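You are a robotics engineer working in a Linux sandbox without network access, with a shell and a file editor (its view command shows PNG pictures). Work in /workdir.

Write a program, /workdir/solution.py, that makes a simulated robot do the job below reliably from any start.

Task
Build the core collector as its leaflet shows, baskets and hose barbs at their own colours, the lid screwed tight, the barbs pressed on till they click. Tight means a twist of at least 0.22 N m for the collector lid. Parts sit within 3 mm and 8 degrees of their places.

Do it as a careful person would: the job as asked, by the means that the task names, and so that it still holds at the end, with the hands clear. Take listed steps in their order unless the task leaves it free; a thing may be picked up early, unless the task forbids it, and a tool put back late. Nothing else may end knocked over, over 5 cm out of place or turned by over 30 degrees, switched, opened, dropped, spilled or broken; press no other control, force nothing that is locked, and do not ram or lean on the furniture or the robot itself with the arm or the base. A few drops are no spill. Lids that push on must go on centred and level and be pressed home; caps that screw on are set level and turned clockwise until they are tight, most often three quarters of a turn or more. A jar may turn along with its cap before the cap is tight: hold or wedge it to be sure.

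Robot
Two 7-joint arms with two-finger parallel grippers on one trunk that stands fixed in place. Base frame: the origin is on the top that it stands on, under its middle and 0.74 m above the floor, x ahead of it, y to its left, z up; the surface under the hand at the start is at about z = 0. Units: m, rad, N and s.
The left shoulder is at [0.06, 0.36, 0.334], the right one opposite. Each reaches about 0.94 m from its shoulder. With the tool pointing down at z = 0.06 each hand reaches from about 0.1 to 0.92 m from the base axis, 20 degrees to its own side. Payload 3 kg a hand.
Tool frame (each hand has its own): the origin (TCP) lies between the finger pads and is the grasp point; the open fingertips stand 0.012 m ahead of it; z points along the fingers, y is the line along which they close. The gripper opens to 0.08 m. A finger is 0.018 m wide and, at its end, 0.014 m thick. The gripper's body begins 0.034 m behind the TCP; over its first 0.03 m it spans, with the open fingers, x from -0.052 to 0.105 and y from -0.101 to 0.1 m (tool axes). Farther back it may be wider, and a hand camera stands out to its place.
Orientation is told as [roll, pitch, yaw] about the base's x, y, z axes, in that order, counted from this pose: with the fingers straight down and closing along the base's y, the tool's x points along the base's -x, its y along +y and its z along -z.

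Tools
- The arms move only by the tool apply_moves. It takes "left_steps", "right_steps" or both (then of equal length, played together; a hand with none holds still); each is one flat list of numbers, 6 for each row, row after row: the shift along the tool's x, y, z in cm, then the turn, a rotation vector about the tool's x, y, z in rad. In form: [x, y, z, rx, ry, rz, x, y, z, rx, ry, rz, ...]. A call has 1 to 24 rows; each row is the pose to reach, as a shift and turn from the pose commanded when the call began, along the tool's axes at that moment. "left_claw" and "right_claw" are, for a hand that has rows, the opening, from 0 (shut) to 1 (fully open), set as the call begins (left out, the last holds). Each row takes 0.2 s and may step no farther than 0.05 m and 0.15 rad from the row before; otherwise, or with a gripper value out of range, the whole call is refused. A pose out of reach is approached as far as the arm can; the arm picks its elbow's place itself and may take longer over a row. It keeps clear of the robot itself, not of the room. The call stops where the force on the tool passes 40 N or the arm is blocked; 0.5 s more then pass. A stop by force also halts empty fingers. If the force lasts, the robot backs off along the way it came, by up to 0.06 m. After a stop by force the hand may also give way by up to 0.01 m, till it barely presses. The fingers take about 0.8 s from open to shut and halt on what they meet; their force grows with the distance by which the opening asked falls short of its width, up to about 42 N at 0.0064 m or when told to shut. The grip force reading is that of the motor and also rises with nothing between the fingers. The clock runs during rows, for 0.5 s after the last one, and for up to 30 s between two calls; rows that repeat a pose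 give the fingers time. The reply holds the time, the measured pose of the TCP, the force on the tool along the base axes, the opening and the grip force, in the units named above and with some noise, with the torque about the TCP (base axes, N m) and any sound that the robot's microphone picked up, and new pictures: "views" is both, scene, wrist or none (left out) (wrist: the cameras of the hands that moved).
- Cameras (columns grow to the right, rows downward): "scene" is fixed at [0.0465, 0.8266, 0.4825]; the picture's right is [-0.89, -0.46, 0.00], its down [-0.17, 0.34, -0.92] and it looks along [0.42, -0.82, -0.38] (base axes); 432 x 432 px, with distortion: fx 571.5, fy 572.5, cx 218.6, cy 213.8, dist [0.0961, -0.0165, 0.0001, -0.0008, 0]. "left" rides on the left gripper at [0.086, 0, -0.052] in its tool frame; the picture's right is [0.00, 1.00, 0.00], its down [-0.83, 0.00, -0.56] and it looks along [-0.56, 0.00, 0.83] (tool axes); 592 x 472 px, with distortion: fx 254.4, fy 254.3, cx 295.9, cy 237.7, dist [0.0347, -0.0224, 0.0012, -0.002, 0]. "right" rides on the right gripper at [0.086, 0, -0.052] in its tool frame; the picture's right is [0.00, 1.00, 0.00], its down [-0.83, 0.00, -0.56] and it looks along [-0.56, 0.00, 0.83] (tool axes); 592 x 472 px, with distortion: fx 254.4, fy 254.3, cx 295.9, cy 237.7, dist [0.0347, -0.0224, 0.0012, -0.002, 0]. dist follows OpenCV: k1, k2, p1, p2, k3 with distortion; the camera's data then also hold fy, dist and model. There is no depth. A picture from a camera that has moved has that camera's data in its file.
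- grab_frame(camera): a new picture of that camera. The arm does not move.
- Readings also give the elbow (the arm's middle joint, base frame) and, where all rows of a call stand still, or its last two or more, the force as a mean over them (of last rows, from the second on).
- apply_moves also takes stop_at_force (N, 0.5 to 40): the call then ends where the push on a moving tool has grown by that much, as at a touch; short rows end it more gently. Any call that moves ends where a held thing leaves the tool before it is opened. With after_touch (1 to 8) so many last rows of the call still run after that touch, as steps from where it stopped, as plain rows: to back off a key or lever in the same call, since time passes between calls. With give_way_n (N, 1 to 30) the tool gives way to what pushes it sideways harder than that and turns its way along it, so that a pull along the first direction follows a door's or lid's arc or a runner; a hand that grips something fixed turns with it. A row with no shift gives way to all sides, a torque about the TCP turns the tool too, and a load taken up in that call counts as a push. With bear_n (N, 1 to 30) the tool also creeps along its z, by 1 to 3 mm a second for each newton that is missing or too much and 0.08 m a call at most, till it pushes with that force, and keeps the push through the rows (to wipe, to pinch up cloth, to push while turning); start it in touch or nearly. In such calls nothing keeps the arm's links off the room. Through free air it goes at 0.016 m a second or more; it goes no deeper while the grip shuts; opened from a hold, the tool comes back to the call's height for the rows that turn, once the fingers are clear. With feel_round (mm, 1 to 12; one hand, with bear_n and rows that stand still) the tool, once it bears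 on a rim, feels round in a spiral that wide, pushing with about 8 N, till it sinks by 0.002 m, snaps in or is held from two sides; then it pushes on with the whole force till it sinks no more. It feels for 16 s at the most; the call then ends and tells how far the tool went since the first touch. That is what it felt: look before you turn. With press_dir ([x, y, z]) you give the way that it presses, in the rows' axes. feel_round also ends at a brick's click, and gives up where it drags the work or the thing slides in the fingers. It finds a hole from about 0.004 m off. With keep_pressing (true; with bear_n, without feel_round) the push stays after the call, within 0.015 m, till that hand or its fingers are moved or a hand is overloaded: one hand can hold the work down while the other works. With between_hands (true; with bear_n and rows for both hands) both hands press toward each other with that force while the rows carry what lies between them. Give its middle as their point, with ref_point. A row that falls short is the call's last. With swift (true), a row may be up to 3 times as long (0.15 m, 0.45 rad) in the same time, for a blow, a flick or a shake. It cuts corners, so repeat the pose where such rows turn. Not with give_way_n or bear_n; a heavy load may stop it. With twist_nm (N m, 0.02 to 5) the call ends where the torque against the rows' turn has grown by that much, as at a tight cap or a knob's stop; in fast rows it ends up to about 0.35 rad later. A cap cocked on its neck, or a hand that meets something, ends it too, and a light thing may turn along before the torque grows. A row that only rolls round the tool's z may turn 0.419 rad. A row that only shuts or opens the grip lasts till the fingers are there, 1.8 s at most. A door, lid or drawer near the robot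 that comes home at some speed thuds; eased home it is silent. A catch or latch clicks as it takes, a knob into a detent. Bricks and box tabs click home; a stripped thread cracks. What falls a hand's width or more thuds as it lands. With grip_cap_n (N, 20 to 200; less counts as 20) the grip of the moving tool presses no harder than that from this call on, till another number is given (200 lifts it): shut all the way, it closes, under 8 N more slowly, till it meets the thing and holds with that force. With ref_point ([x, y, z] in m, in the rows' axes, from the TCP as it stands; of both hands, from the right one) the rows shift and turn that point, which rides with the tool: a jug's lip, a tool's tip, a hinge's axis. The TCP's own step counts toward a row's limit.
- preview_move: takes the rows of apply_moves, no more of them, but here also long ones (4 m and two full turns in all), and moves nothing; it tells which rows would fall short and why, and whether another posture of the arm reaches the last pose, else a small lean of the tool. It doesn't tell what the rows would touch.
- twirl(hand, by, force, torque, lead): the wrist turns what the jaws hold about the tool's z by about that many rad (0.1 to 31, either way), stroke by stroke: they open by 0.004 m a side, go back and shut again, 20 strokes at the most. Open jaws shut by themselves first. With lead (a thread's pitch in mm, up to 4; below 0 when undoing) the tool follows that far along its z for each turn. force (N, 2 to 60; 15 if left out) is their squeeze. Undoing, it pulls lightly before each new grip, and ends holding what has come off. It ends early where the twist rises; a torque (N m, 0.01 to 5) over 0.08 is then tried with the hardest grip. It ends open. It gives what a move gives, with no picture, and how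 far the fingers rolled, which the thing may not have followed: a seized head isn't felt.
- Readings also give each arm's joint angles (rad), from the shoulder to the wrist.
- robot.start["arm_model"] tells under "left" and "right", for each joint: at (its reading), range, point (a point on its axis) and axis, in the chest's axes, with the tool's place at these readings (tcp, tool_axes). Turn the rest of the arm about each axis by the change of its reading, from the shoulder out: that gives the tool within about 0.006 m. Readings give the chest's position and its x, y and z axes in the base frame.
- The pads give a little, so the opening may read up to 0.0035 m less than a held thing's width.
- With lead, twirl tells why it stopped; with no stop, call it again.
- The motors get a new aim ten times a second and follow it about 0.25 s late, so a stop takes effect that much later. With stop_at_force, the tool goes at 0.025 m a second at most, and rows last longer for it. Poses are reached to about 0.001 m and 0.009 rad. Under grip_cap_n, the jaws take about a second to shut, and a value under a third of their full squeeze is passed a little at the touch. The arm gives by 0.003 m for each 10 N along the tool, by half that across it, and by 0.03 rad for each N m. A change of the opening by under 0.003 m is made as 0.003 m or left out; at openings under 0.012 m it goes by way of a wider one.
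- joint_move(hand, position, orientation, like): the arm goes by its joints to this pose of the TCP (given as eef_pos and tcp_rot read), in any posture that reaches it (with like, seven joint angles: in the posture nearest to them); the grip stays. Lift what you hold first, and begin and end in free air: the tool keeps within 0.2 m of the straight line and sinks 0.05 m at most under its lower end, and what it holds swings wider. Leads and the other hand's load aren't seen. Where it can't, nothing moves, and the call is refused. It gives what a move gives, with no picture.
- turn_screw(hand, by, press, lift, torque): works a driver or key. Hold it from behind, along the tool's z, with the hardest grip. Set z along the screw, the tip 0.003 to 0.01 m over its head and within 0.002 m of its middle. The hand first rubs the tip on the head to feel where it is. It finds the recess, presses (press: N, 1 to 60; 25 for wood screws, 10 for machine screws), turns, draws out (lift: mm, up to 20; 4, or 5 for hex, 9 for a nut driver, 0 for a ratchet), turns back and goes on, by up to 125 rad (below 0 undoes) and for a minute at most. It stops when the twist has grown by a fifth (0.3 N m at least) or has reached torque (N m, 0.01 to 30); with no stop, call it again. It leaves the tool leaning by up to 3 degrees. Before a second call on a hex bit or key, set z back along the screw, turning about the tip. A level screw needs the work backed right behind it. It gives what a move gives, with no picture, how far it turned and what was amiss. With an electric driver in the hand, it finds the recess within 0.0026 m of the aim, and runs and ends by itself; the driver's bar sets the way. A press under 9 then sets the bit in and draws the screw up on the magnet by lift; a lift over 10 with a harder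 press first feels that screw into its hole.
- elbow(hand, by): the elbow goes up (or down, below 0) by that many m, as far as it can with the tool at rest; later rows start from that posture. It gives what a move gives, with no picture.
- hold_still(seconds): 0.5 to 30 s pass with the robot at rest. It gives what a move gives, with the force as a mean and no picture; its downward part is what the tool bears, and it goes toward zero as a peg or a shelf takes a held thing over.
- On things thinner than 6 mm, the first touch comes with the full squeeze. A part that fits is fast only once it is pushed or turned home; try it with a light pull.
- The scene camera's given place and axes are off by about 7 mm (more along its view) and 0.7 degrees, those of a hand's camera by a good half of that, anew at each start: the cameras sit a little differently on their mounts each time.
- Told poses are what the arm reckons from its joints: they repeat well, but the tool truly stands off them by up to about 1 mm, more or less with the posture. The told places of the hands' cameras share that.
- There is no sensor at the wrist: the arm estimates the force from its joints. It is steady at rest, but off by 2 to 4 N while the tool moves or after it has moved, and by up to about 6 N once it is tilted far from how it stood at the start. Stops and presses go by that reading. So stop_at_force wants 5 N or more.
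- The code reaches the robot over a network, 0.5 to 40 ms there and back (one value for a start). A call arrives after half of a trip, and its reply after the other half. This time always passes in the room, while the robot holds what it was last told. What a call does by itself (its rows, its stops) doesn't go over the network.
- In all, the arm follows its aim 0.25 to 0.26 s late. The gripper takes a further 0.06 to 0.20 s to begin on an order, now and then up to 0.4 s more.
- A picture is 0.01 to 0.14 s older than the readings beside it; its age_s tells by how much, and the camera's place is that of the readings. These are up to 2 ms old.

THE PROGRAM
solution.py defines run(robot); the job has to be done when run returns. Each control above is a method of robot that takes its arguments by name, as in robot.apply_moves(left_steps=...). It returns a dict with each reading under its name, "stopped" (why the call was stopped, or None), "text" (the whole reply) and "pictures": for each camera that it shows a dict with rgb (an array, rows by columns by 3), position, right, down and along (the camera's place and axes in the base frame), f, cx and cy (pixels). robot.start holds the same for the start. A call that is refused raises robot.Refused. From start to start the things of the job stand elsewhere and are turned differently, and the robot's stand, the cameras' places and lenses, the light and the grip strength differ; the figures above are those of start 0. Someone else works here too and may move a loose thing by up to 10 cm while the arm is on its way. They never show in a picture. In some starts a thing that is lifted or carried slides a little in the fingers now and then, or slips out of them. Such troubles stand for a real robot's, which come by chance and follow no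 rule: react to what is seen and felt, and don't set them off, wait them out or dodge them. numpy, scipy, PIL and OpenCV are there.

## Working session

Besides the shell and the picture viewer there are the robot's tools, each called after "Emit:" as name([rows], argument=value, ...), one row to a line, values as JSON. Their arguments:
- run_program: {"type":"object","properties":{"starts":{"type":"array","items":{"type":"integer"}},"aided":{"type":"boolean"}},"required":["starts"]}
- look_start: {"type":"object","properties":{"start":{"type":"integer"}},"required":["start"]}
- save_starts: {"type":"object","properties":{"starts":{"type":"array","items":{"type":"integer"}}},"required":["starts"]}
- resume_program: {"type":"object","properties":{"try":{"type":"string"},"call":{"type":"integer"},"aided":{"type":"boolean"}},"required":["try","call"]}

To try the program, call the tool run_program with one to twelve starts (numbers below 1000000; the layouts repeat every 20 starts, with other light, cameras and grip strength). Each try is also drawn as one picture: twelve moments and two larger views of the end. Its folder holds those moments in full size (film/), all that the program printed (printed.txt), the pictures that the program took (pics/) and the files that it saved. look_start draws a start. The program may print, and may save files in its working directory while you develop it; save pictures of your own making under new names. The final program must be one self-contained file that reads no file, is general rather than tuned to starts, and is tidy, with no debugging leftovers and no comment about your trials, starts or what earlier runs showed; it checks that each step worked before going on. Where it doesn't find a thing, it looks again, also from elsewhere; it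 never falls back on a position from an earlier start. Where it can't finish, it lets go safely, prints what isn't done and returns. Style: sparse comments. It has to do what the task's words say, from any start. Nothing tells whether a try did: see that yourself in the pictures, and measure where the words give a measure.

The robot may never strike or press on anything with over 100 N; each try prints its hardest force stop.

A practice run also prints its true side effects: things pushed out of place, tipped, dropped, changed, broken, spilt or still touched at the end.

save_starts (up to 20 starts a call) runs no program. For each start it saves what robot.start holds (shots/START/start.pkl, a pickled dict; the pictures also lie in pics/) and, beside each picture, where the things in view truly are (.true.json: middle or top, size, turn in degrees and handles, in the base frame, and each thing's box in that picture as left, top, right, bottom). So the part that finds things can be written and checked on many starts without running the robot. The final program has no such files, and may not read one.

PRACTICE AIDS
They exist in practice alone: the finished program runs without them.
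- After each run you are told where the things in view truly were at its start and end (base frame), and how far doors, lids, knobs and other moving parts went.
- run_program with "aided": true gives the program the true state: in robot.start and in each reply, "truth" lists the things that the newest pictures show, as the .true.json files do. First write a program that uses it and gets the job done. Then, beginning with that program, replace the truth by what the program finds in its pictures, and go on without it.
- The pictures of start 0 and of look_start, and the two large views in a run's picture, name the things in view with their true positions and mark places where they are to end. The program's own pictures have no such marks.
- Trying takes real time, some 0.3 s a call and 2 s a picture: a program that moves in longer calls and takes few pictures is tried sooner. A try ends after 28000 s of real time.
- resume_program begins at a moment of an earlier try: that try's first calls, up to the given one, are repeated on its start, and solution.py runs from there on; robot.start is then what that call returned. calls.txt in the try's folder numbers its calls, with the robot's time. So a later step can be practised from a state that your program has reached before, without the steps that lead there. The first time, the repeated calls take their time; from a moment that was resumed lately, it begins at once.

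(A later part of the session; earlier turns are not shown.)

```bash
cd /workdir; sed -n 1,420p solution.py
```

```text
"""Builds the core collector: sieve, carousel, six baskets, seal ring, lid and two hose barbs."""
import contextlib
import copy
import functools
import itertools
import math
from collections import namedtuple

import cv2
import numpy as np
from scipy.ndimage import map_coordinates
from scipy.spatial.transform import Rotation

UP = np.array([0.0, 0.0, 1.0])
LEVEL = np.eye(3)
DOWNWARD = np.diag([-1.0, 1.0, -1.0])
CAMERA_AT = np.array([0.086, 0.0, -0.052])
CAMERA_AXES = np.array([[0.0, -0.8269, -0.5624], [1.0, 0.0, 0.0], [0.0, -0.5624, 0.8269]])
HAND_ENDS = np.array([[0.0, 0.1, -0.06], [0.0, -0.1, -0.06], [0.107, 0.0, -0.05]])
FINGERTIP = 0.012
BOARD_TOP = 0.008
RACK_TOP = 0.017
BOARD_SIZE = np.array([0.34, 0.58])
BOARD_RGB = np.array([88.0, 100.0, 103.0])

# Middle hue, half width (degrees) and least saturation.
HUES = {"red": (0, 16, 0.35), "orange": (25, 10, 0.42), "yellow": (49, 12, 0.40),
        "green": (141, 24, 0.33), "blue": (218, 14, 0.40), "purple": (262, 24, 0.23)}
# Carousel holes in the leaflet's order, in degrees from the flat of its hub.
HOLES = {"yellow": 30, "orange": -30, "red": -90, "purple": -150, "blue": 150, "green": 90}
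HOLE_CIRCLE = 0.036
PORTS = {"green": 0.046, "blue": -0.046}
STEPS = ["sieve", "carousel"] + [f"{c} basket" for c in HOLES] + ["ring", "lid"] + [f"{c} barb" for c in PORTS]
SEARCH_ORDER = ["carousel", "sieve", "lid", "ring"] + [name for name in STEPS if " " in name]
DECKS = ("cup", "sieve", "carousel", "lid")
KEYED = ("carousel", "lid")
FOUND = 0.5
BLEED = 0.4  # pixels by which a colour may seem to spread past its edge
WIDE_REACH = (14, 9, 6, 4, 2, 2)

# Heights of a part's foot where it is home and where it first meets the collector; how far over its foot it is
# gripped; its width in the grip; the openings to take it and to let it go.
Kind = namedtuple("Kind", "seat entry hold width take release")
KINDS = {"sieve": Kind(0.020, 0.068, 0.0195, 0.0215, (0.040,), 0.032),
         "carousel": Kind(0.042, 0.068, 0.0205, 0.0215, (0.040,), 0.032),
         "basket": Kind(0.024, 0.047, 0.0450, 0.0165, (0.030, 0.023), 0.0215),
         "ring": Kind(0.038, 0.054, 0.0160, 0.0044, (0.020,), 0.012),
         "lid": Kind(0.051, 0.054, 0.0505, 0.0318, (0.048,), 0.044),
         "barb": Kind(0.082, 0.092, 0.0170, 0.0165, (0.030, 0.023), 0.026)}
PITCHES = {kind: (0.0,) if kind == "lid" else (0.0, -0.17, 0.17, -0.34, 0.34, -0.45, 0.55) for kind in KINDS}
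STEEP = math.radians(52)
LID_TURN = math.radians(546)
LID_TIGHT = 0.046
LID_TWIST = 0.3
LID_LEAD = (KINDS["lid"].seat - LID_TIGHT) / LID_TURN
FACET = math.tau / 8
LIGHT_GRIP, FIRM_GRIP = 20, 26  # a harder grip on a lid that sits on its thread makes the arm shudder
KEY_PLAY = 0.15  # from where the carousel just drops over the flat of the pin to the middle of its play


class Trouble(Exception):
    """A step went wrong in a way that a fresh look may put right."""


def turn(v):
    return cv2.Rodrigues(np.asarray(v, float))[0]


def turn_of(R):
    return Rotation.from_matrix(R).as_rotvec()


def spin(angle):
    return turn([0.0, 0.0, angle])


def unit(v):
    v = np.asarray(v, float)
    return v / np.maximum(np.linalg.norm(v, axis=-1, keepdims=True), 1e-12)


def wrap(angle):
    return (angle + math.pi) % math.tau - math.pi


def heading(angle):
    return np.stack([np.cos(angle), np.sin(angle), np.zeros_like(angle, float)], -1)


def at_height(p, z):
    return np.array([p[0], p[1], z])


def apart(a, b):
    return math.hypot(a[0] - b[0], a[1] - b[1])


def angles(count):
    return np.arange(count) * math.tau / count


def tool_axes(yaw, pitch=0.0):
    """Fingers down at pitch 0; a positive pitch lifts the camera."""
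    return spin(yaw) @ turn([0.0, pitch, 0.0]) @ DOWNWARD


def lying(yaw, tilt=math.pi / 2):
    return spin(yaw) @ turn([0.0, tilt, 0.0])


def righted(R):
    """The upright pose nearest to R."""
    axis = np.cross(R[:, 2], UP)
    return turn(unit(axis) * math.atan2(np.linalg.norm(axis), R[2, 2])) @ R


# A tube along the part's z. Its edges to look for: "side" outline, "bore" inner rim, "hollow" clear opening.
Tube = namedtuple("Tube", "radius foot top bore at colour edges", defaults=(0.0, (0.0, 0.0), "grey", ()))


def hole_at(colour):
    return HOLE_CIRCLE * heading(math.radians(HOLES[colour]))


def shape_of(kind, colour):
    if kind == "cup":
        return [Tube(0.068, 0.0, 0.010), Tube(0.066, 0.0256, 0.0296, 0.054, colour="white", edges=("side",)),
                Tube(0.058, 0.010, 0.0456, 0.054, edges=("side", "bore")), Tube(0.005, 0.010, 0.060)]
    if kind == "socket":
        return [Tube(0.012, BOARD_TOP, RACK_TOP)]
    if kind == "sieve":
        return [Tube(0.0523, 0.002, 0.0035, edges=("side",)), Tube(0.011, 0.0, 0.0215, 0.0064, edges=("bore",))]
    if kind == "carousel":
        return [Tube(0.0525, 0.0, 0.0045), Tube(0.011, 0.0045, 0.023)] + [
            Tube(0.0134, 0.0045, 0.0048, 0.0097, hole_at(c)[:2], c, ("side",)) for c in HOLES]
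    if kind == "basket":
        return [Tube(0.0084, 0.001, 0.0455, colour=colour, edges=("side",))]
    if kind == "ring":
        return [Tube(0.0654, 0.0005, 0.008, 0.0589, colour="red", edges=("side", "hollow"))]
    if kind == "lid":
        return ([Tube(0.0645, 0.0, 0.0346, colour="clear"),
                 Tube(0.0165, 0.0346, 0.0535, colour="white", edges=("side",))]
                + [Tube(0.0113, 0.0346, 0.035, 0.0, (0.0, y), c, ("side",)) for c, y in PORTS.items()]
                + [Tube(0.004, 0.035, 0.046, 0.0, (0.0, y)) for y in PORTS.values()])
    return [Tube(radius, foot, top, colour=colour, edges=("side",))
            for radius, foot, top in ((0.0086, 0.0005, 0.017), (0.0044, 0.017, 0.0293), (0.0034, 0.0293, 0.033))]


class Body:
    """A rigid thing made of parallel tubes; p is the middle of its foot, R its axes."""

    def __init__(self, name, p=(0.0, 0.0, 0.0), R=LEVEL):
        self.name = name
        self.colour, self.kind = name.split()[0], name.split()[-1]
        self.p, self.R = np.array(p, float), np.array(R, float)
        self.tubes = shape_of(self.kind, self.colour)
        self.height = max(t.top for t in self.tubes)
        self.radius = self.tubes[0].radius
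        self.wide = self.radius > 0.03

    def at(self, p, R=None):
        other = copy.copy(self)
        other.p, other.R = np.array(p, float), self.R if R is None else R
        return other

    def world(self, points):
        return self.p + np.asarray(points) @ self.R.T

    def local(self, points):
        return (points - self.p) @ self.R

    @property
    def middle(self):
        return self.p + self.R[:, 2] * self.height / 2

    @property
    def tilt(self):
        return math.acos(np.clip(self.R[2, 2], -1, 1))

    @property
    def fallen(self):
        return self.tilt > 0.8

    @property
    def pointing(self):
        return math.atan2(self.R[1, 2], self.R[0, 2])

    def distance(self, points):
        q, nearest = self.local(points), np.inf
        for t in self.tubes:
            rho = np.hypot(q[..., 0] - t.at[0], q[..., 1] - t.at[1])
            across = np.maximum(rho - t.radius, t.bore - rho) if t.bore else rho - t.radius
            along = np.maximum(t.foot - q[..., 2], q[..., 2] - t.top)
            gap = np.hypot(np.maximum(across, 0), np.maximum(along, 0)) + np.minimum(np.maximum(across, along), 0)
            nearest = np.minimum(nearest, gap)
        return nearest

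    def crossing(self, tube, eye, points, grow):
        """Where the rays from eye first meet the tube, as a share of the way to each point."""
        o = self.local(eye) - [tube.at[0], tube.at[1], 0.0]
        d = (points - eye) @ self.R + 1e-12
        a, b = d[:, 0] ** 2 + d[:, 1] ** 2, d[:, :2] @ o[:2]

        def chord(radius):
            square = b * b - a * (o[0] ** 2 + o[1] ** 2 - radius ** 2)
            half = np.sqrt(np.maximum(square, 0))
            return (-b - half) / a, (-b + half) / a

        ends = (np.array([[tube.foot - grow], [tube.top + grow]]) - o[2]) / d[:, 2]
        enter, leave = chord(tube.radius + grow)
        enter, leave = np.maximum(enter, ends.min(0)), np.minimum(leave, ends.max(0))
        if tube.bore:
            begin, end = chord(tube.bore - grow)
            enter = np.where((begin < enter) & (enter < end), end, enter)
        return np.where((enter < leave) & (enter > 0), enter, np.inf)

    def skin(self):
        rings = [np.r_[t.at, z] + t.radius * heading(angles(8 + int(t.radius / 0.003)))
                 for t in self.tubes for z in np.linspace(t.foot, t.top, 2 + int((t.top - t.foot) / 0.015))]
        return np.vstack(rings)


def circle(tube, radius, z, count=48):
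    return np.r_[tube.at, z] + radius * heading(angles(count))


def finger_boxes(width):
    """Corners of the pads and of the slanting parts behind them, in the tool frame."""
    sections = ((0.012, 0.0, 0.014), (-0.010, 0.0, 0.015)), ((-0.008, 0.004, 0.016), (-0.045, 0.019, 0.036))
    return [np.array([[x, side * (width / 2 + y), z] for z, *span in box for y in span for x in (-0.0095, 0.0095)])
            for box in sections for side in (-1, 1)]


class View:
    """A picture of a hand's camera, placed by the tool's pose and the calibrated mount."""

    def __init__(self, picture, tool_p, tool_R, width, mount, gain, carried=None):
        self.rgb = cv2.GaussianBlur(picture["rgb"].astype(np.float32), (0, 0), 0.6)
        self.focal = np.array([picture["f"], picture.get("fy", picture["f"])])
        self.centre = np.array([picture["cx"], picture["cy"]])
        self.dist = np.array(picture.get("dist", np.zeros(5)), float)
        self.tool_p, self.tool_R, self.carried = tool_p, tool_R, carried
        self.seat(mount)
        self.balance(gain)
        self.open = np.ones(self.rgb.shape[:2], np.uint8)
        for box in finger_boxes(width):
            cv2.fillConvexPoly(self.open, cv2.convexHull(self.project(tool_p + box @ tool_R.T).astype(np.int32)), 0)
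        self.open[int(self.project(tool_p + tool_R @ [0.025, 0.0, -0.030])[1]):] = 0
        self.open = cv2.erode(self.open, np.ones((7, 7)), borderValue=0)

    def seat(self, mount):
        self.mount, self.maps = mount, {}
        self.p = self.tool_p + self.tool_R @ (CAMERA_AT + mount[:3])
        self.R = self.tool_R @ CAMERA_AXES @ turn(mount[3:])

    def balance(self, gain):
        self.gain, self.layers = np.float32(gain), {}
        self.hue, self.saturation, self.value = cv2.split(cv2.cvtColor(self.rgb * self.gain, cv2.COLOR_RGB2HSV))

    def project(self, points):
        q = (points - self.p) @ self.R
        x, y = np.moveaxis(q[..., :2] / np.maximum(q[..., 2:], 1e-3), -1, 0)
        r2 = np.minimum(x * x + y * y, 2.6)
        k1, k2, p1, p2, k3 = self.dist
        g = 1 + r2 * (k1 + r2 * (k2 + r2 * k3))
        x0, y0 = np.clip(x, -2, 2), np.clip(y, -2, 2)
        bent = [x * g + 2 * p1 * x0 * y0 + p2 * (r2 + 2 * x0 * x0), y * g + p1 * (r2 + 2 * y0 * y0) + 2 * p2 * x0 * y0]
        return np.stack(bent, -1) * self.focal + self.centre

    def rays(self, pixels):
        flat = cv2.undistortPoints(((np.asarray(pixels, float) - self.centre) / self.focal).reshape(-1, 1, 2),
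                                   np.eye(3), self.dist).reshape(-1, 2)
        return unit(np.c_[flat, np.ones(len(flat))] @ self.R.T)

    def on_plane(self, pixels, z):
        rays = self.rays(pixels)
        return self.p + rays * ((z - self.p[2]) / np.minimum(rays[:, 2:], -1e-3))

    def sample(self, image, pixels, order=1):
        return map_coordinates(image, [pixels[..., 1], pixels[..., 0]], order=order, output=np.float32)

    def shows(self, points):
        return self.sample(self.open, self.project(points), 0) > 0

    def strength(self, colour):
        if colour not in HUES:
            return self.value * (1 - self.saturation) if colour == "white" else self.value
        if colour not in self.layers:
            middle, half, _ = HUES[colour]
            window = np.clip((half - abs((self.hue - middle + 180) % 360 - 180)) / 6 + 0.5, 0, 1)
            self.layers[colour] = window * self.saturation * self.value
        return self.layers[colour]

    def mask(self, colour):
        return (self.strength(colour) > np.maximum(HUES[colour][2] * self.value, 12)) & (self.open > 0)


def pierced(view, body):
    """Whether a close view shows dark holes all over the sieve's face, or over a basket's nearer end."""
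    if body.kind == "sieve":
        radii, z, size, depth = (0.020, 0.026, 0.032), 0.0035, 9, 0.1
    else:
        radii, z, size, depth = (0.0015, 0.003, 0.0045), body.height * (body.local(view.p)[2] > 0), 5, 0.04
    face = body.world(np.vstack([circle(body.tubes[0], radius, z, 96) for radius in radii]))
    dots = cv2.morphologyEx(view.value, cv2.MORPH_BLACKHAT, np.ones((size, size))) / np.maximum(view.value, 1)
    return np.mean(view.sample(dots, view.project(face)) > depth) > 0.12


def outline(view, body, tube, edge):
    """Points along one edge of a tube (body frame), with their outward normals in the picture."""
    radius = tube.bore if edge in ("bore", "hollow") else tube.radius
    points = circle(tube, radius, tube.top)
    if edge == "side":
        points = np.vstack([points, circle(tube, radius, tube.foot)])
    elif edge == "hollow":
        far = (points - body.local(view.p))[:, :2] * (points - points.mean(0))[:, :2]
        points[far.sum(1) > 0, 2] = tube.foot
    q = (body.world(points) - view.p) @ view.R
    if q[:, 2].min() < 0.015:
        return np.zeros((0, 3)), np.zeros((0, 2))
    if edge == "side":
        points = points[cv2.convexHull(np.float32(q[:, :2] / q[:, 2:]), returnPoints=False)[:, 0]]
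    points = np.vstack([points, points[:1]])
    pixels = view.project(body.world(points))
    way = np.r_[0, np.cumsum(np.linalg.norm(np.diff(pixels, axis=0), axis=1))]
    stations = np.linspace(0, way[-1], int(np.clip(way[-1] / 2.5, 16, 160)), endpoint=False)
    points = np.stack([np.interp(stations, way, points[:, i]) for i in range(3)], 1)
    pixels = view.project(body.world(points))
    tangents = unit(np.roll(pixels, -1, 0) - np.roll(pixels, 1, 0))
    normals = np.c_[tangents[:, 1], -tangents[:, 0]]
    outward = np.sign(np.sum(normals * (pixels - pixels.mean(0))))
    return points, normals * (outward if edge == "side" else -outward)


def in_sight(view, body, tube, edge, points, others):
    """Which edge points lie in the picture, unhidden and not against more of the same colour."""
    spots = body.world(points)
    seen = view.shows(spots)
    short = 1 - 0.003 / np.linalg.norm(spots - view.p, axis=1)
    for t in body.tubes:
        if t is tube and edge == "bore":
            continue
        if t is not tube and t.colour != "clear":
            alike = edge == "side" and (t.colour == tube.colour or body.kind == "cup") and bool(t.edges)
            seen &= body.crossing(t, view.p, spots, 0.0003) >= (np.inf if alike else short)
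    for other in [*others, view.carried]:
        for t in other.tubes if other and other.name != body.name else ():
            if t.colour != "clear":
                alike = t.colour == tube.colour and t.colour in HUES
                seen &= other.crossing(t, view.p, spots, 0.001) >= (np.inf if alike else short)
    return seen


Match = namedtuple("Match", "view points pixels normals found count")


def match_edges(view, body, others, reach):
    """Looks across each expected edge for the strongest step of the right colour."""
    matches = []
    offsets = np.arange(-reach - 1, reach + 1.01, 0.5)
    for tube in body.tubes:
        for edge in tube.edges:
            points, normals = outline(view, body, tube, edge)
            count = len(points)
            seen = in_sight(view, body, tube, edge, points, others)
            points, normals = points[seen], normals[seen]
            pixels = view.project(body.world(points))
            profile = view.sample(view.strength(tube.colour), pixels[:, None] + offsets[:, None] * normals[:, None])
            drop = profile[:, :-2] - profile[:, 2:]
            if tube.colour == "grey":
                drop = abs(drop)
            inner = drop[:, 1:-1]
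            peaks = np.where((inner >= drop[:, :-2]) & (inner >= drop[:, 2:]), inner, 0)
            k = np.argmax(peaks * np.exp(-0.5 * (offsets[2:-2] / reach) ** 2), 1)
            before, best, after = (drop[np.arange(len(k)), k + i] for i in range(3))
            bend = np.minimum(before - 2 * best + after, -1e-6)
            shift = offsets[k + 2] + np.clip(0.25 * (before - after) / bend, -0.5, 0.5)
            found = peaks[np.arange(len(k)), k] > (4.0 if tube.colour in HUES else 3.0)
            matches.append(Match(view, points, pixels + shift[:, None] * normals, normals, found, count))
    return matches


Fit = namedtuple("Fit", "body support seen")


def fit(body, views, spread, others=(), axes=LEVEL, pivot=None, reaches=(8, 5, 3, 2, 2), mount_spread=(0,) * 6):
    """Lays the body's edges on those in the views.

    spread is how far it may be off, as three shifts along and three turns about axes.
    Gives the body as fitted, the share of its visible edge that was met, and the share that is visible.
    """
    sigma = np.r_[spread, mount_spread, BLEED]
    free = np.flatnonzero(sigma)
    pivot = body.middle if pivot is None else pivot
    mount = views[0].mount

    def posed(x):
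        change = np.zeros(13)
        change[free] = x * sigma[free]
        for view in views if any(mount_spread) else ():
            view.seat(mount + change[6:12])
        rotation = turn(axes @ change[3:6])
        return body.at(pivot + axes @ change[:3] + rotation @ (body.p - pivot), rotation @ body.R)

    def misses(x):
        trial = posed(x)
        gaps = [np.sum((m.view.project(trial.world(m.points)) - m.pixels) * m.normals, 1) for m in matches]
        return np.concatenate(gaps) + BLEED * x[-1]

    x = np.zeros(len(free))
    for reach in reaches:
        trial = posed(x)
        matches = [m for view in views for m in match_edges(view, trial, others, reach)]
        found = np.concatenate([m.found for m in matches])
        if found.sum() < 8:
            return Fit(body, 0.0, len(found) / max(1, sum(m.count for m in matches)))
        worth = min(1.0, 30 * len(views) / found.sum()) / 0.35 ** 2
        slope = (np.stack([misses(x + 1e-3 * e) for e in np.eye(len(x))], 1) - misses(x)[:, None]) / 1e-3
        for scale in (reach / 2, reach / 3, reach / 4, reach / 5):
            miss = misses(x)
```

Emit:
run_program(starts=[1012,2033,3054,4075,5096,6117,7138,8159,9185,10210,11227,12248], aided=false)

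```text
start 1012: the program ran to its end; ended at 772 s after 528 calls; force stops 0; side effects: none; picture: runs/040_start1012/film.png
truly, at the start (base frame, m): sieve disc middle [0.241, 0.225, 0.019], turned -48.0 degrees; basket carousel middle [0.421, 0.165, 0.02], turned 10.0 degrees; red core basket middle [0.39, -0.02, 0.031], turned -90.0 degrees; orange core basket middle [0.333, 0.117, 0.031], turned 137.0 degrees; yellow core basket middle [0.363, -0.102, 0.031], turned 144.0 degrees; green core basket middle [0.39, 0.06, 0.031], turned -90.0 degrees; blue core basket middle [0.429, -0.085, 0.031], turned -26.0 degrees; purple core basket middle [0.39, 0.02, 0.031], turned -90.0 degrees; seal ring middle [0.265, -0.205, 0.012], turned -90.0 degrees; collector lid middle [0.427, -0.225, 0.035], turned -176.0 degrees; vacuum hose barb middle [0.45, 0.003, 0.017], turned -113.0 degrees; probe hose barb middle [0.45, -0.03, 0.025], turned -90.0 degrees; core collector leaflet middle [0.62, 0.0, 0.133], turned -90.0 degrees; yellow sorting bin middle [0.6, 0.395, 0.028], turned -90.0 degrees; grey sorting bin middle [0.6, -0.395, 0.028], turned -90.0 degrees; core collector board middle [0.345, 0.0, 0.009], turned -90.0 degrees
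truly, at the end (base frame, m): basket carousel middle [0.27, 0.0, 0.054], turned -92.0 degrees; red core basket middle [0.269, -0.036, 0.047], turned -90.0 degrees; orange core basket middle [0.3, -0.018, 0.047], turned 137.0 degrees; yellow core basket middle [0.301, 0.018, 0.047], turned 145.0 degrees; green core basket middle [0.271, 0.036, 0.047], turned -120.0 degrees; blue core basket middle [0.239, 0.019, 0.047], turned -27.0 degrees; purple core basket middle [0.238, -0.017, 0.047], turned -135.0 degrees; seal ring middle [0.27, 0.0, 0.042], turned -105.0 degrees; collector lid middle [0.27, 0.001, 0.073], turned -92.0 degrees; vacuum hose barb middle [0.268, -0.045, 0.099], turned 61.0 degrees; probe hose barb middle [0.271, 0.047, 0.099], turned -90.0 degrees; collector cup middle [0.27, 0.001, 0.038], turned -90.0 degrees; core collector board middle [0.345, 0.0, 0.009], turned -90.0 degrees; core collector leaflet middle [0.62, 0.0, 0.133], turned -90.0 degrees; blue sorting bin middle [0.6, 0.55, 0.028], turned -90.0 degrees
The collector is built.

start 2033: the program ran to its end; ended at 721 s after 505 calls; force stops 0; side effects: none; picture: runs/040_start2033/film.png
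truly, at the start (base frame, m): sieve disc middle [0.287, 0.205, 0.017], turned -68.0 degrees; basket carousel middle [0.426, 0.17, 0.02], turned 174.0 degrees; red core basket middle [0.39, -0.12, 0.031], turned -90.0 degrees; orange core basket middle [0.326, 0.003, 0.031], turned -158.0 degrees; yellow core basket middle [0.327, -0.211, 0.031], turned -141.0 degrees; green core basket middle [0.39, -0.04, 0.031], turned -90.0 degrees; blue core basket middle [0.39, -0.16, 0.031], turned -90.0 degrees; purple core basket middle [0.419, -0.079, 0.031], turned -44.0 degrees; collector lid middle [0.425, -0.305, 0.035], turned -90.0 degrees; vacuum hose barb middle [0.468, -0.101, 0.017], turned -74.0 degrees; probe hose barb middle [0.45, -0.13, 0.025], turned -90.0 degrees; core collector leaflet middle [0.62, -0.1, 0.133], turned -90.0 degrees; grey sorting bin middle [0.6, -0.495, 0.028], turned -90.0 degrees; yellow sorting bin middle [0.6, 0.295, 0.028], turned -90.0 degrees; core collector board middle [0.345, -0.1, 0.009], turned -90.0 degrees; collector cup middle [0.27, -0.1, 0.038], turned -90.0 degrees
truly, at the end (base frame, m): sieve disc middle [0.269, -0.1, 0.031], turned -68.0 degrees; basket carousel middle [0.27, -0.1, 0.054], turned -90.0 degrees; orange core basket middle [0.301, -0.118, 0.047], turned -158.0 degrees; yellow core basket middle [0.301, -0.082, 0.047], turned -141.0 degrees; green core basket middle [0.27, -0.065, 0.047], turned -90.0 degrees; blue core basket middle [0.239, -0.082, 0.047], turned -90.0 degrees; purple core basket middle [0.238, -0.118, 0.047], turned -44.0 degrees; seal ring middle [0.269, -0.1, 0.042], turned -58.0 degrees; collector lid middle [0.27, -0.1, 0.073], turned -92.0 degrees; vacuum hose barb middle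 [0.268, -0.146, 0.099], turned 60.0 degrees; probe hose barb middle [0.271, -0.054, 0.099], turned -91.0 degrees; collector cup middle [0.27, -0.1, 0.038], turned -90.0 degrees; core collector board middle [0.345, -0.1, 0.009], turned -90.0 degrees; core collector leaflet middle [0.62, -0.1, 0.133], turned -90.0 degrees; teal sorting bin middle [0.6, -0.65, 0.028], turned -90.0 degrees
The collector is built.

start 3054: the program ran to its end; ended at 773 s after 513 calls; force stops 0; side effects: none; picture: runs/040_start3054/film.png
truly, at the start (base frame, m): sieve disc middle [0.265, 0.215, 0.019], turned -90.0 degrees; basket carousel middle [0.394, 0.234, 0.02], turned 171.0 degrees; red core basket middle [0.39, -0.02, 0.031], turned -90.0 degrees; orange core basket middle [0.359, 0.103, 0.031], turned 79.0 degrees; yellow core basket middle [0.427, -0.098, 0.031], turned 157.0 degrees; green core basket middle [0.39, 0.06, 0.031], turned -90.0 degrees; blue core basket middle [0.39, -0.06, 0.031], turned -90.0 degrees; purple core basket middle [0.39, 0.02, 0.031], turned -90.0 degrees; seal ring middle [0.265, -0.205, 0.012], turned -90.0 degrees; collector lid middle [0.425, -0.205, 0.035], turned -90.0 degrees; vacuum hose barb middle [0.45, 0.03, 0.025], turned -90.0 degrees; probe hose barb middle [0.463, -0.053, 0.017], turned -131.0 degrees; core collector leaflet middle [0.62, 0.0, 0.133], turned -90.0 degrees; yellow sorting bin middle [0.6, 0.395, 0.028], turned -90.0 degrees; grey sorting bin middle [0.6, -0.395, 0.028], turned -90.0 degrees; core collector board middle [0.345, 0.0, 0.009], turned -90.0 degrees
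truly, at the end (base frame, m): sieve disc middle [0.27, 0.0, 0.031], turned -90.0 degrees; basket carousel middle [0.27, 0.0, 0.054], turned -90.0 degrees; red core basket middle [0.271, -0.036, 0.047], turned -89.0 degrees; orange core basket middle [0.302, -0.018, 0.047], turned 79.0 degrees; yellow core basket middle [0.302, 0.018, 0.047], turned 143.0 degrees; green core basket middle [0.271, 0.036, 0.047], turned -90.0 degrees; blue core basket middle [0.24, 0.019, 0.047], turned -90.0 degrees; purple core basket middle [0.24, -0.018, 0.047], turned -135.0 degrees; seal ring middle [0.269, -0.001, 0.042], turned -91.0 degrees; collector lid middle [0.27, 0.0, 0.073], turned -93.0 degrees; vacuum hose barb middle [0.268, -0.046, 0.099], turned -91.0 degrees; probe hose barb middle [0.273, 0.046, 0.099], turned 61.0 degrees; collector cup middle [0.27, 0.0, 0.038], turned -90.0 degrees; core collector board middle [0.345, 0.0, 0.009], turned -90.0 degrees; core collector leaflet middle [0.62, 0.0, 0.133], turned -90.0 degrees; blue sorting bin middle [0.6, 0.55, 0.028], turned -90.0 degrees
The collector is built.

start 4075: the program ran to its end; ended at 809 s after 531 calls; force stops 0; side effects: none; picture: runs/040_start4075/film.png
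truly, at the start (base frame, m): basket carousel middle [0.42, 0.235, 0.02], turned 90.0 degrees; red core basket middle [0.39, -0.02, 0.031], turned -90.0 degrees; orange core basket middle [0.397, 0.153, 0.031], turned 62.0 degrees; yellow core basket middle [0.362, -0.102, 0.031], turned -118.0 degrees; green core basket middle [0.39, 0.06, 0.031], turned -90.0 degrees; blue core basket middle [0.39, -0.06, 0.031], turned -90.0 degrees; purple core basket middle [0.39, 0.02, 0.031], turned -90.0 degrees; seal ring middle [0.265, -0.205, 0.012], turned -90.0 degrees; collector lid middle [0.418, -0.237, 0.035], turned -86.0 degrees; vacuum hose barb middle [0.45, 0.03, 0.025], turned -90.0 degrees; probe hose barb middle [0.435, -0.022, 0.017], turned -93.0 degrees; core collector leaflet middle [0.621, 0.024, 0.133], turned -90.0 degrees; yellow sorting bin middle [0.6, 0.395, 0.028], turned -90.0 degrees; core collector board middle [0.345, 0.0, 0.009], turned -90.0 degrees; grey sorting bin middle [0.6, -0.395, 0.028], turned -90.0 degrees; collector cup middle [0.27, 0.0, 0.038], turned -90.0 degrees
truly, at the end (base frame, m): basket carousel middle [0.27, 0.0, 0.054], turned -92.0 degrees; red core basket middle [0.269, -0.036, 0.047], turned -90.0 degrees; orange core basket middle [0.301, -0.019, 0.047], turned 62.0 degrees; yellow core basket middle [0.302, 0.017, 0.047], turned -118.0 degrees; green core basket middle [0.271, 0.036, 0.047], turned -120.0 degrees; blue core basket middle [0.24, 0.018, 0.047], turned -90.0 degrees; purple core basket middle [0.239, -0.017, 0.047], turned -148.0 degrees; seal ring middle [0.27, 0.001, 0.042], turned -89.0 degrees; collector lid middle [0.27, 0.0, 0.073], turned -91.0 degrees; vacuum hose barb middle [0.269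, -0.046, 0.099], turned -92.0 degrees; probe hose barb middle [0.271, 0.046, 0.099], turned 58.0 degrees; collector cup middle [0.27, 0.0, 0.038], turned -90.0 degrees; core collector board middle [0.345, 0.0, 0.009], turned -90.0 degrees; core collector leaflet middle [0.621, 0.024, 0.133], turned -90.0 degrees; blue sorting bin middle [0.6, 0.55, 0.028], turned -90.0 degrees
green barb: the part has slipped out.
The collector is built.

start 5096: the program ran to its end; ended at 758 s after 506 calls; force stops 0; side effects: none; picture: runs/040_start5096/film.png
truly, at the start (base frame, m): sieve disc middle [0.248, 0.258, 0.019], turned -7.0 degrees; basket carousel middle [0.437, 0.208, 0.02], turned 25.0 degrees; red core basket middle [0.39, -0.02, 0.031], turned -90.0 degrees; orange core basket middle [0.327, 0.102, 0.031], turned -74.0 degrees; yellow core basket middle [0.39, -0.1, 0.031], turned -90.0 degrees; green core basket middle [0.39, 0.06, 0.031], turned -90.0 degrees; blue core basket middle [0.39, -0.06, 0.031], turned -90.0 degrees; purple core basket middle [0.39, 0.02, 0.031], turned -90.0 degrees; seal ring middle [0.258, -0.175, 0.012], turned 115.0 degrees; collector lid middle [0.425, -0.205, 0.035], turned -90.0 degrees; vacuum hose barb middle [0.438, 0.057, 0.017], turned -110.0 degrees; probe hose barb middle [0.45, -0.03, 0.025], turned -90.0 degrees; grey sorting bin middle [0.6, -0.395, 0.028], turned -90.0 degrees; core collector leaflet middle [0.62, 0.0, 0.133], turned -90.0 degrees; yellow sorting bin middle [0.6, 0.395, 0.028], turned -90.0 degrees; teal sorting bin middle [0.6, -0.55, 0.028], turned -90.0 degrees
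truly, at the end (base frame, m): sieve disc middle [0.27, 0.0, 0.031], turned -8.0 degrees; basket carousel middle [0.269, 0.0, 0.054], turned -90.0 degrees; red core basket middle [0.269, -0.036, 0.047], turned -90.0 degrees; orange core basket middle [0.3, -0.019, 0.047], turned -74.0 degrees; yellow core basket middle [0.301, 0.017, 0.047], turned -121.0 degrees; green core basket middle [0.269, 0.035, 0.047], turned -90.0 degrees; blue core basket middle [0.239, 0.018, 0.047], turned -90.0 degrees; purple core basket middle [0.238, -0.018, 0.047], turned -46.0 degrees; seal ring middle [0.27, -0.001, 0.042], turned 114.0 degrees; collector lid middle [0.27, 0.0, 0.073], turned -91.0 degrees; vacuum hose barb middle [0.269, -0.046, 0.099], turned 61.0 degrees; probe hose barb middle [0.271, 0.046, 0.099], turned -91.0 degrees; collector cup middle [0.27, 0.0, 0.038], turned -90.0 degrees; core collector board middle [0.345, 0.0, 0.009], turned -90.0 degrees; core collector leaflet middle [0.62, 0.0, 0.133], turned -90.0 degrees; blue sorting bin middle [0.6, 0.55, 0.028], turned -90.0 degrees
The collector is built.

start 6117: the program ran to its end; ended at 711 s after 486 calls; force stops 0; side effects: none; picture: runs/040_start6117/film.png
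truly, at the start (base frame, m): sieve disc middle [0.274, 0.413, 0.017], turned 2.0 degrees; basket carousel middle [0.425, 0.385, 0.02], turned 13.0 degrees; red core basket middle [0.39, 0.08, 0.031], turned -90.0 degrees; orange core basket middle [0.363, 0.249, 0.031], turned -40.0 degrees; yellow core basket middle [0.312, 0.003, 0.031], turned 145.0 degrees; green core basket middle [0.39, 0.16, 0.031], turned -90.0 degrees; blue core basket middle [0.425, 0.022, 0.031], turned -149.0 degrees; purple core basket middle [0.39, 0.12, 0.031], turned -90.0 degrees; seal ring middle [0.265, -0.105, 0.012], turned -90.0 degrees; collector lid middle [0.412, -0.166, 0.035], turned 92.0 degrees; vacuum hose barb middle [0.45, 0.13, 0.025], turned -90.0 degrees; probe hose barb middle [0.45, 0.07, 0.025], turned -90.0 degrees; yellow sorting bin middle [0.6, 0.495, 0.028], turned -90.0 degrees; core collector leaflet middle [0.62, 0.1, 0.133], turned -90.0 degrees; blue sorting bin middle [0.6, 0.65, 0.028], turned -90.0 degrees; core collector board middle [0.345, 0.1, 0.009], turned -90.0 degrees
truly, at the end (base frame, m): basket carousel middle [0.27, 0.1, 0.054], turned -91.0 degrees; red core basket middle [0.269, 0.064, 0.047], turned -90.0 degrees; orange core basket middle [0.301, 0.081, 0.047], turned -24.0 degrees; yellow core basket middle [0.302, 0.117, 0.047], turned 101.0 degrees; green core basket middle [0.271, 0.135, 0.047], turned -135.0 degrees; blue core basket middle [0.24, 0.119, 0.047], turned -149.0 degrees; purple core basket middle [0.239, 0.082, 0.047], turned -135.0 degrees; seal ring middle [0.27, 0.101, 0.042], turned -90.0 degrees; collector lid middle [0.27, 0.1, 0.073], turned -92.0 degrees; vacuum hose barb middle [0.269, 0.054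, 0.099], turned -91.0 degrees; probe hose barb middle [0.271, 0.146, 0.099], turned -88.0 degrees; collector cup middle [0.27, 0.1, 0.038], turned -90.0 degrees; core collector board middle [0.345, 0.1, 0.009], turned -90.0 degrees; core collector leaflet middle [0.62, 0.1, 0.133], turned -90.0 degrees; blue sorting bin middle [0.6, 0.65, 0.028], turned -90.0 degrees
green barb: the part has slipped out.
The collector is built.

start 7138: the program ran to its end; ended at 726 s after 499 calls; force stops 0; side effects: none; picture: runs/040_start7138/film.png
truly, at the start (base frame, m): sieve disc middle [0.259, 0.263, 0.019], turned 8.0 degrees; basket carousel middle [0.417, 0.306, 0.02], turned 144.0 degrees; red core basket middle [0.416, 0.056, 0.031], turned 131.0 degrees; orange core basket middle [0.414, 0.202, 0.031], turned 96.0 degrees; yellow core basket middle [0.421, -0.005, 0.031], turned -91.0 degrees; green core basket middle [0.39, 0.16, 0.031], turned -90.0 degrees; blue core basket middle [0.361, 0.031, 0.031], turned 108.0 degrees; purple core basket middle [0.39, 0.12, 0.031], turned -90.0 degrees; seal ring middle [0.265, -0.105, 0.012], turned -90.0 degrees; collector lid middle [0.412, -0.171, 0.035], turned 2.0 degrees; vacuum hose barb middle [0.45, 0.13, 0.025], turned -90.0 degrees; probe hose barb middle [0.45, 0.07, 0.025], turned -90.0 degrees; core collector leaflet middle [0.622, 0.106, 0.133], turned -90.0 degrees; yellow sorting bin middle [0.6, 0.495, 0.028], turned -90.0 degrees; grey sorting bin middle [0.6, -0.295, 0.028], turned -90.0 degrees; core collector board middle [0.345, 0.1, 0.009], turned -90.0 degrees
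truly, at the end (base frame, m): sieve disc middle [0.271, 0.1, 0.031], turned 9.0 degrees; basket carousel middle [0.271, 0.099, 0.054], turned -89.0 degrees; red core basket middle [0.271, 0.063, 0.047], turned 130.0 degrees; orange core basket middle [0.302, 0.082, 0.047], turned 96.0 degrees; yellow core basket middle [0.301, 0.118, 0.047], turned -91.0 degrees; green core basket middle [0.271, 0.135, 0.047], turned -90.0 degrees; blue core basket middle [0.239, 0.117, 0.047], turned 108.0 degrees; purple core basket middle [0.24, 0.081, 0.047], turned -135.0 degrees; seal ring middle [0.271, 0.099, 0.042], turned -90.0 degrees; collector lid middle [0.27, 0.1, 0.073], turned -90.0 degrees; vacuum hose barb middle [0.27, 0.054, 0.099], turned -91.0 degrees; probe hose barb middle [0.271, 0.146, 0.099], turned -77.0 degrees; collector cup middle [0.27, 0.1, 0.038], turned -90.0 degrees; core collector board middle [0.345, 0.1, 0.009], turned -90.0 degrees; core collector leaflet middle [0.622, 0.106, 0.133], turned -90.0 degrees; blue sorting bin middle [0.6, 0.65, 0.028], turned -90.0 degrees
ring: the fingers did not close on it.
ring: the part has slipped out.
The collector is built.

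start 8159: the program ran to its end; ended at 822 s after 540 calls; force stops 0; side effects: none; picture: runs/040_start8159/film.png
truly, at the start (base frame, m): sieve disc middle [0.275, 0.249, 0.019], turned -99.0 degrees; basket carousel middle [0.429, 0.236, 0.02], turned -180.0 degrees; red core basket middle [0.39, -0.02, 0.031], turned -90.0 degrees; orange core basket middle [0.341, 0.151, 0.031], turned 106.0 degrees; yellow core basket middle [0.39, -0.1, 0.031], turned -90.0 degrees; green core basket middle [0.39, 0.06, 0.031], turned -90.0 degrees; blue core basket middle [0.39, -0.06, 0.031], turned -90.0 degrees; purple core basket middle [0.39, 0.02, 0.031], turned -90.0 degrees; seal ring middle [0.265, -0.205, 0.012], turned -90.0 degrees; collector lid middle [0.425, -0.205, 0.035], turned -90.0 degrees; vacuum hose barb middle [0.465, 0.047, 0.017], turned 173.0 degrees; probe hose barb middle [0.45, -0.03, 0.025], turned -90.0 degrees; core collector leaflet middle [0.62, 0.0, 0.133], turned -90.0 degrees; grey sorting bin middle [0.6, -0.395, 0.028], turned -90.0 degrees; yellow sorting bin middle [0.6, 0.395, 0.028], turned -90.0 degrees
truly, at the end (base frame, m): sieve disc middle [0.27, 0.0, 0.031], turned -98.0 degrees; basket carousel middle [0.27, 0.0, 0.054], turned -92.0 degrees; red core basket middle [0.27, -0.035, 0.047], turned -90.0 degrees; orange core basket middle [0.301, -0.018, 0.047], turned 105.0 degrees; yellow core basket middle [0.301, 0.018, 0.047], turned -120.0 degrees; green core basket middle [0.271, 0.036, 0.047], turned -120.0 degrees; blue core basket middle [0.239, 0.019, 0.047], turned -91.0 degrees; purple core basket middle [0.239, -0.017, 0.047], turned -90.0 degrees; seal ring middle [0.27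, -0.001, 0.042], turned -91.0 degrees; collector lid middle [0.27, 0.0, 0.073], turned -91.0 degrees; vacuum hose barb middle [0.269, -0.046, 0.099], turned -176.0 degrees; probe hose barb middle [0.271, 0.046, 0.099], turned -87.0 degrees; collector cup middle [0.27, 0.0, 0.038], turned -90.0 degrees; core collector board middle [0.345, 0.0, 0.009], turned -90.0 degrees; core collector leaflet middle [0.62, 0.0, 0.133], turned -90.0 degrees; blue sorting bin middle [0.6, 0.55, 0.028], turned -90.0 degrees
green barb: the part has slipped out.
The collector is built.

start 9185: the program ran to its end; ended at 914 s after 593 calls; force stops 0; side effects: none; picture: runs/040_start9185/film.png
truly, at the start (base frame, m): sieve disc middle [0.238, 0.277, 0.019], turned 31.0 degrees; basket carousel middle [0.392, 0.252, 0.02], turned -87.0 degrees; red core basket middle [0.39, 0.03, 0.031], turned -90.0 degrees; orange core basket middle [0.328, 0.161, 0.031], turned -102.0 degrees; yellow core basket middle [0.341, -0.069, 0.031], turned -178.0 degrees; green core basket middle [0.39, 0.11, 0.031], turned -90.0 degrees; blue core basket middle [0.303, -0.042, 0.031], turned -86.0 degrees; purple core basket middle [0.39, 0.07, 0.031], turned -90.0 degrees; seal ring middle [0.265, -0.155, 0.012], turned -90.0 degrees; collector lid middle [0.418, -0.175, 0.035], turned 100.0 degrees; vacuum hose barb middle [0.435, 0.109, 0.017], turned 163.0 degrees; probe hose barb middle [0.442, -0.007, 0.017], turned -34.0 degrees; yellow sorting bin middle [0.6, 0.445, 0.028], turned -90.0 degrees; core collector leaflet middle [0.62, 0.05, 0.133], turned -90.0 degrees; grey sorting bin middle [0.6, -0.345, 0.028], turned -90.0 degrees; blue sorting bin middle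 [0.6, 0.6, 0.028], turned -90.0 degrees
truly, at the end (base frame, m): sieve disc middle [0.27, 0.05, 0.031], turned 38.0 degrees; basket carousel middle [0.27, 0.05, 0.054], turned -89.0 degrees; red core basket middle [0.27, 0.014, 0.047], turned -90.0 degrees; orange core basket middle [0.301, 0.033, 0.047], turned -102.0 degrees; yellow core basket middle [0.301, 0.069, 0.047], turned -148.0 degrees; green core basket middle [0.27, 0.086, 0.047], turned -89.0 degrees; blue core basket middle [0.238, 0.068, 0.047], turned -86.0 degrees; purple core basket middle [0.239, 0.032, 0.047], turned -135.0 degrees; seal ring middle [0.271, 0.051, 0.042], turned -73.0 degrees; collector lid middle [0.27, 0.05, 0.073], turned -91.0 degrees; vacuum hose barb middle [0.269, 0.004, 0.099], turned -65.0 degrees; probe hose barb middle [0.271, 0.096, 0.099], turned 62.0 degrees; collector cup middle [0.27, 0.05, 0.038], turned -90.0 degrees; core collector board middle [0.345, 0.05, 0.009], turned -90.0 degrees; core collector leaflet middle [0.62, 0.05, 0.133], turned -90.0 degrees; blue sorting bin middle [0.6, 0.6, 0.028], turned -90.0 degrees
blue barb: the part has slipped out.
The collector is built.

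start 10210: the program ran to its end; ended at 764 s after 524 calls; force stops 0; side effects: none; picture: runs/040_start10210/film.png
truly, at the start (base frame, m): sieve disc middle [0.253, 0.202, 0.019], turned -123.0 degrees; basket carousel middle [0.415, 0.165, 0.02], turned -55.0 degrees; red core basket middle [0.39, -0.07, 0.031], turned -90.0 degrees; orange core basket middle [0.39, 0.05, 0.031], turned -90.0 degrees; yellow core basket middle [0.39, -0.15, 0.031], turned -90.0 degrees; green core basket middle [0.39, 0.01, 0.031], turned -90.0 degrees; blue core basket middle [0.362, -0.112, 0.031], turned 68.0 degrees; purple core basket middle [0.39, -0.03, 0.031], turned -90.0 degrees; seal ring middle [0.229, -0.244, 0.012], turned 0.0 degrees; collector lid middle [0.397, -0.266, 0.035], turned -99.0 degrees; vacuum hose barb middle [0.423, -0.046, 0.017], turned -175.0 degrees; probe hose barb middle [0.45, -0.08, 0.025], turned -90.0 degrees; yellow sorting bin middle [0.6, 0.345, 0.028], turned -90.0 degrees; core collector leaflet middle [0.62, -0.05, 0.133], turned -90.0 degrees; grey sorting bin middle [0.6, -0.445, 0.028], turned -90.0 degrees; blue sorting bin middle [0.6, 0.5, 0.028], turned -90.0 degrees
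truly, at the end (base frame, m): sieve disc middle [0.269, -0.049, 0.031], turned -123.0 degrees; basket carousel middle [0.27, -0.05, 0.054], turned -91.0 degrees; red core basket middle [0.27, -0.087, 0.047], turned -90.0 degrees; orange core basket middle [0.301, -0.068, 0.047], turned -91.0 degrees; yellow core basket middle [0.301, -0.032, 0.047], turned -45.0 degrees; green core basket middle [0.271, -0.014, 0.047], turned -45.0 degrees; blue core basket middle [0.239, -0.032, 0.047], turned 77.0 degrees; purple core basket middle [0.239, -0.068, 0.047], turned -116.0 degrees; seal ring middle [0.27, -0.049, 0.042], turned 15.0 degrees; collector lid middle [0.27, -0.05, 0.073], turned -90.0 degrees; vacuum hose barb middle [0.269, -0.096, 0.099], turned 27.0 degrees; probe hose barb middle [0.27, -0.004, 0.099], turned -91.0 degrees; collector cup middle [0.27, -0.05, 0.038], turned -90.0 degrees; core collector board middle [0.345, -0.05, 0.009], turned -90.0 degrees; core collector leaflet middle [0.62, -0.05, 0.133], turned -90.0 degrees; teal sorting bin middle [0.6, -0.6, 0.028], turned -90.0 degrees
carousel: the part has slipped out.
The collector is built.

start 11227: the program ran to its end; ended at 888 s after 574 calls; force stops 1, the hardest at 40 N; side effects: none; picture: runs/040_start11227/film.png
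truly, at the start (base frame, m): sieve disc middle [0.172, 0.229, 0.019], turned -5.0 degrees; basket carousel middle [0.364, 0.286, 0.02], turned 26.0 degrees; red core basket middle [0.34, -0.02, 0.031], turned -90.0 degrees; orange core basket middle [0.356, 0.17, 0.031], turned -157.0 degrees; yellow core basket middle [0.272, -0.113, 0.031], turned 127.0 degrees; green core basket middle [0.34, 0.06, 0.031], turned -90.0 degrees; blue core basket middle [0.34, -0.06, 0.031], turned -90.0 degrees; purple core basket middle [0.34, 0.02, 0.031], turned -90.0 degrees; seal ring middle [0.215, -0.205, 0.012], turned -90.0 degrees; collector lid middle [0.375, -0.205, 0.035], turned -90.0 degrees; vacuum hose barb middle [0.4, 0.03, 0.025], turned -90.0 degrees; probe hose barb middle [0.372, -0.046, 0.017], turned -163.0 degrees; yellow sorting bin middle [0.55, 0.395, 0.028], turned -90.0 degrees; core collector leaflet middle [0.57, 0.0, 0.133], turned -90.0 degrees; blue sorting bin middle [0.55, 0.55, 0.028], turned -90.0 degrees; grey sorting bin middle [0.55, -0.395, 0.028], turned -90.0 degrees
truly, at the end (base frame, m): sieve disc middle [0.22, 0.0, 0.031], turned 9.0 degrees; basket carousel middle [0.219, 0.0, 0.054], turned -90.0 degrees; red core basket middle [0.219, -0.036, 0.047], turned -90.0 degrees; orange core basket middle [0.25, -0.018, 0.047], turned -127.0 degrees; yellow core basket middle [0.25, 0.018, 0.047], turned 127.0 degrees; green core basket middle [0.219, 0.037, 0.047], turned -90.0 degrees; blue core basket middle [0.188, 0.019, 0.047], turned -105.0 degrees; purple core basket middle [0.188, -0.018, 0.047], turned -45.0 degrees; seal ring middle [0.221, -0.001, 0.042], turned -137.0 degrees; collector lid middle [0.22, 0.0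, 0.073], turned -91.0 degrees; vacuum hose barb middle [0.219, -0.046, 0.099], turned -90.0 degrees; probe hose barb middle [0.221, 0.046, 0.099], turned 76.0 degrees; collector cup middle [0.22, 0.0, 0.038], turned -90.0 degrees; core collector board middle [0.295, 0.0, 0.009], turned -90.0 degrees; core collector leaflet middle [0.57, 0.0, 0.133], turned -90.0 degrees; teal sorting bin middle [0.55, -0.55, 0.028], turned -90.0 degrees
carousel: the part has slipped out.
green barb: the part has slipped out.
The collector is built.

start 12248: the program ran to its end; ended at 911 s after 590 calls; force stops 0; side effects: none; picture: runs/040_start12248/film.png
truly, at the start (base frame, m): sieve disc middle [0.179, 0.163, 0.019], turned 92.0 degrees; basket carousel middle [0.402, 0.188, 0.02], turned -63.0 degrees; red core basket middle [0.39, -0.12, 0.031], turned -90.0 degrees; orange core basket middle [0.302, -0.003, 0.031], turned -163.0 degrees; yellow core basket middle [0.39, -0.2, 0.031], turned -90.0 degrees; green core basket middle [0.39, -0.04, 0.031], turned -90.0 degrees; blue core basket middle [0.39, -0.16, 0.031], turned -90.0 degrees; purple core basket middle [0.39, -0.08, 0.031], turned -90.0 degrees; seal ring middle [0.265, -0.305, 0.012], turned -90.0 degrees; collector lid middle [0.425, -0.305, 0.035], turned -90.0 degrees; vacuum hose barb middle [0.437, -0.043, 0.017], turned -172.0 degrees; probe hose barb middle [0.459, -0.122, 0.017], turned 136.0 degrees; grey sorting bin middle [0.6, -0.495, 0.028], turned -90.0 degrees; core collector leaflet middle [0.622, -0.073, 0.133], turned -90.0 degrees; teal sorting bin middle [0.6, -0.65, 0.028], turned -90.0 degrees; yellow sorting bin middle [0.6, 0.295, 0.028], turned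 -90.0 degrees
truly, at the end (base frame, m): sieve disc middle [0.27, -0.1, 0.031], turned 127.0 degrees; basket carousel middle [0.269, -0.1, 0.054], turned -90.0 degrees; red core basket middle [0.269, -0.136, 0.047], turned -91.0 degrees; orange core basket middle [0.301, -0.118, 0.047], turned -148.0 degrees; yellow core basket middle [0.301, -0.082, 0.047], turned -121.0 degrees; green core basket middle [0.27, -0.064, 0.047], turned -90.0 degrees; blue core basket middle [0.238, -0.082, 0.047], turned -90.0 degrees; purple core basket middle [0.239, -0.118, 0.047], turned -135.0 degrees; seal ring middle [0.269, -0.098, 0.042], turned -89.0 degrees; collector lid middle [0.269, -0.1, 0.073], turned -91.0 degrees; vacuum hose barb middle [0.269, -0.146, 0.099], turned 59.0 degrees; probe hose barb middle [0.27, -0.054, 0.099], turned -153.0 degrees; collector cup middle [0.269, -0.1, 0.038], turned -90.0 degrees; core collector board middle [0.345, -0.1, 0.009], turned -90.0 degrees; core collector leaflet middle [0.622, -0.073, 0.133], turned -90.0 degrees; teal sorting bin middle [0.6, -0.65, 0.028], turned -90.0 degrees
green barb: the part has slipped out.
The collector is built.
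```

```bash
cd /workdir; ls runs/040_start6117; for d in runs/032_*; do echo $d: $(cat $d/printed.txt | tr '\n' '|'); done; tail -75 runs/040_start6117/calls.txt | cut -c1-220
```

```text
calls.txt
film
film.png
pics
printed.txt
solution.py
runs/032_start1000: The collector is built.|
runs/032_start10189: green barb: the part has slipped out.|The collector is built.|
runs/032_start11210: The collector is built.|
runs/032_start12231: sieve: the part has slipped out.|red basket: the part has slipped out.|The collector is built.|
runs/032_start2021: The collector is built.|
runs/032_start3042: The collector is built.|
runs/032_start4063: The collector is built.|
runs/032_start5084: The collector is built.|
runs/032_start6105: green barb: it does not click.|green barb: it does not click.|green barb: it does not click.|green barb: it does not click.|The collector is built.|
runs/032_start7126: The collector is built.|
runs/032_start8147: The collector is built.|
runs/032_start9168: ring: the fingers did not close on it.|green barb: it does not go in.|The collector is built.|
412 617.3 s apply_moves
413 618.0 s apply_moves
414 619.3 s apply_moves
415 622.7 s apply_moves
416 624.2 s apply_moves
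417 624.9 s apply_moves
418 625.6 s apply_moves
419 626.3 s apply_moves
420 627.0 s apply_moves
421 627.8 s apply_moves
422 628.5 s apply_moves
423 630.4 s apply_moves
424 631.7 s apply_moves
425 632.4 s apply_moves
426 633.1 s apply_moves
427 635.6 s apply_moves
428 636.3 s apply_moves
429 637.9 s apply_moves
430 640.5 s apply_moves
431 641.2 s apply_moves
432 642.5 s apply_moves
433 643.2 s apply_moves
434 644.2 s apply_moves
435 647.3 s apply_moves
436 648.8 s apply_moves
437 650.1 s apply_moves
438 651.8 s apply_moves
439 653.2 s apply_moves
440 654.9 s apply_moves
441 655.6 s apply_moves
442 656.5 s apply_moves
443 657.6 s apply_moves
444 658.3 s apply_moves
445 659.6 s apply_moves
446 660.3 s apply_moves
447 661.2 s apply_moves
448 663.8 s apply_moves
449 664.7 s apply_moves
450 666.2 s apply_moves
451 667.7 s apply_moves
452 668.5 s apply_moves
453 669.8 s apply_moves
454 673.1 s apply_moves
455 674.3 s apply_moves
456 675.0 s apply_moves
457 675.7 s apply_moves
458 676.5 s apply_moves
459 677.2 s apply_moves
460 677.9 s apply_moves
461 679.8 s apply_moves
462 681.1 s apply_moves
463 681.8 s apply_moves
464 682.5 s apply_moves
465 685.0 s apply_moves
466 685.8 s apply_moves
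467 687.9 s apply_moves
468 688.6 s apply_moves
469 689.4 s apply_moves
470 691.7 s apply_moves
471 693.2 s apply_moves
472 694.5 s apply_moves
473 695.2 s apply_moves
474 695.9 s apply_moves
475 698.0 s apply_moves
476 698.9 s apply_moves
477 700.0 s apply_moves
478 700.7 s apply_moves
479 701.4 s apply_moves
480 703.5 s apply_moves
481 704.4 s apply_moves
482 705.5 s apply_moves
483 707.2 s apply_moves
484 708.3 s apply_moves
485 709.4 s apply_moves
486 710.9 s apply_moves
```

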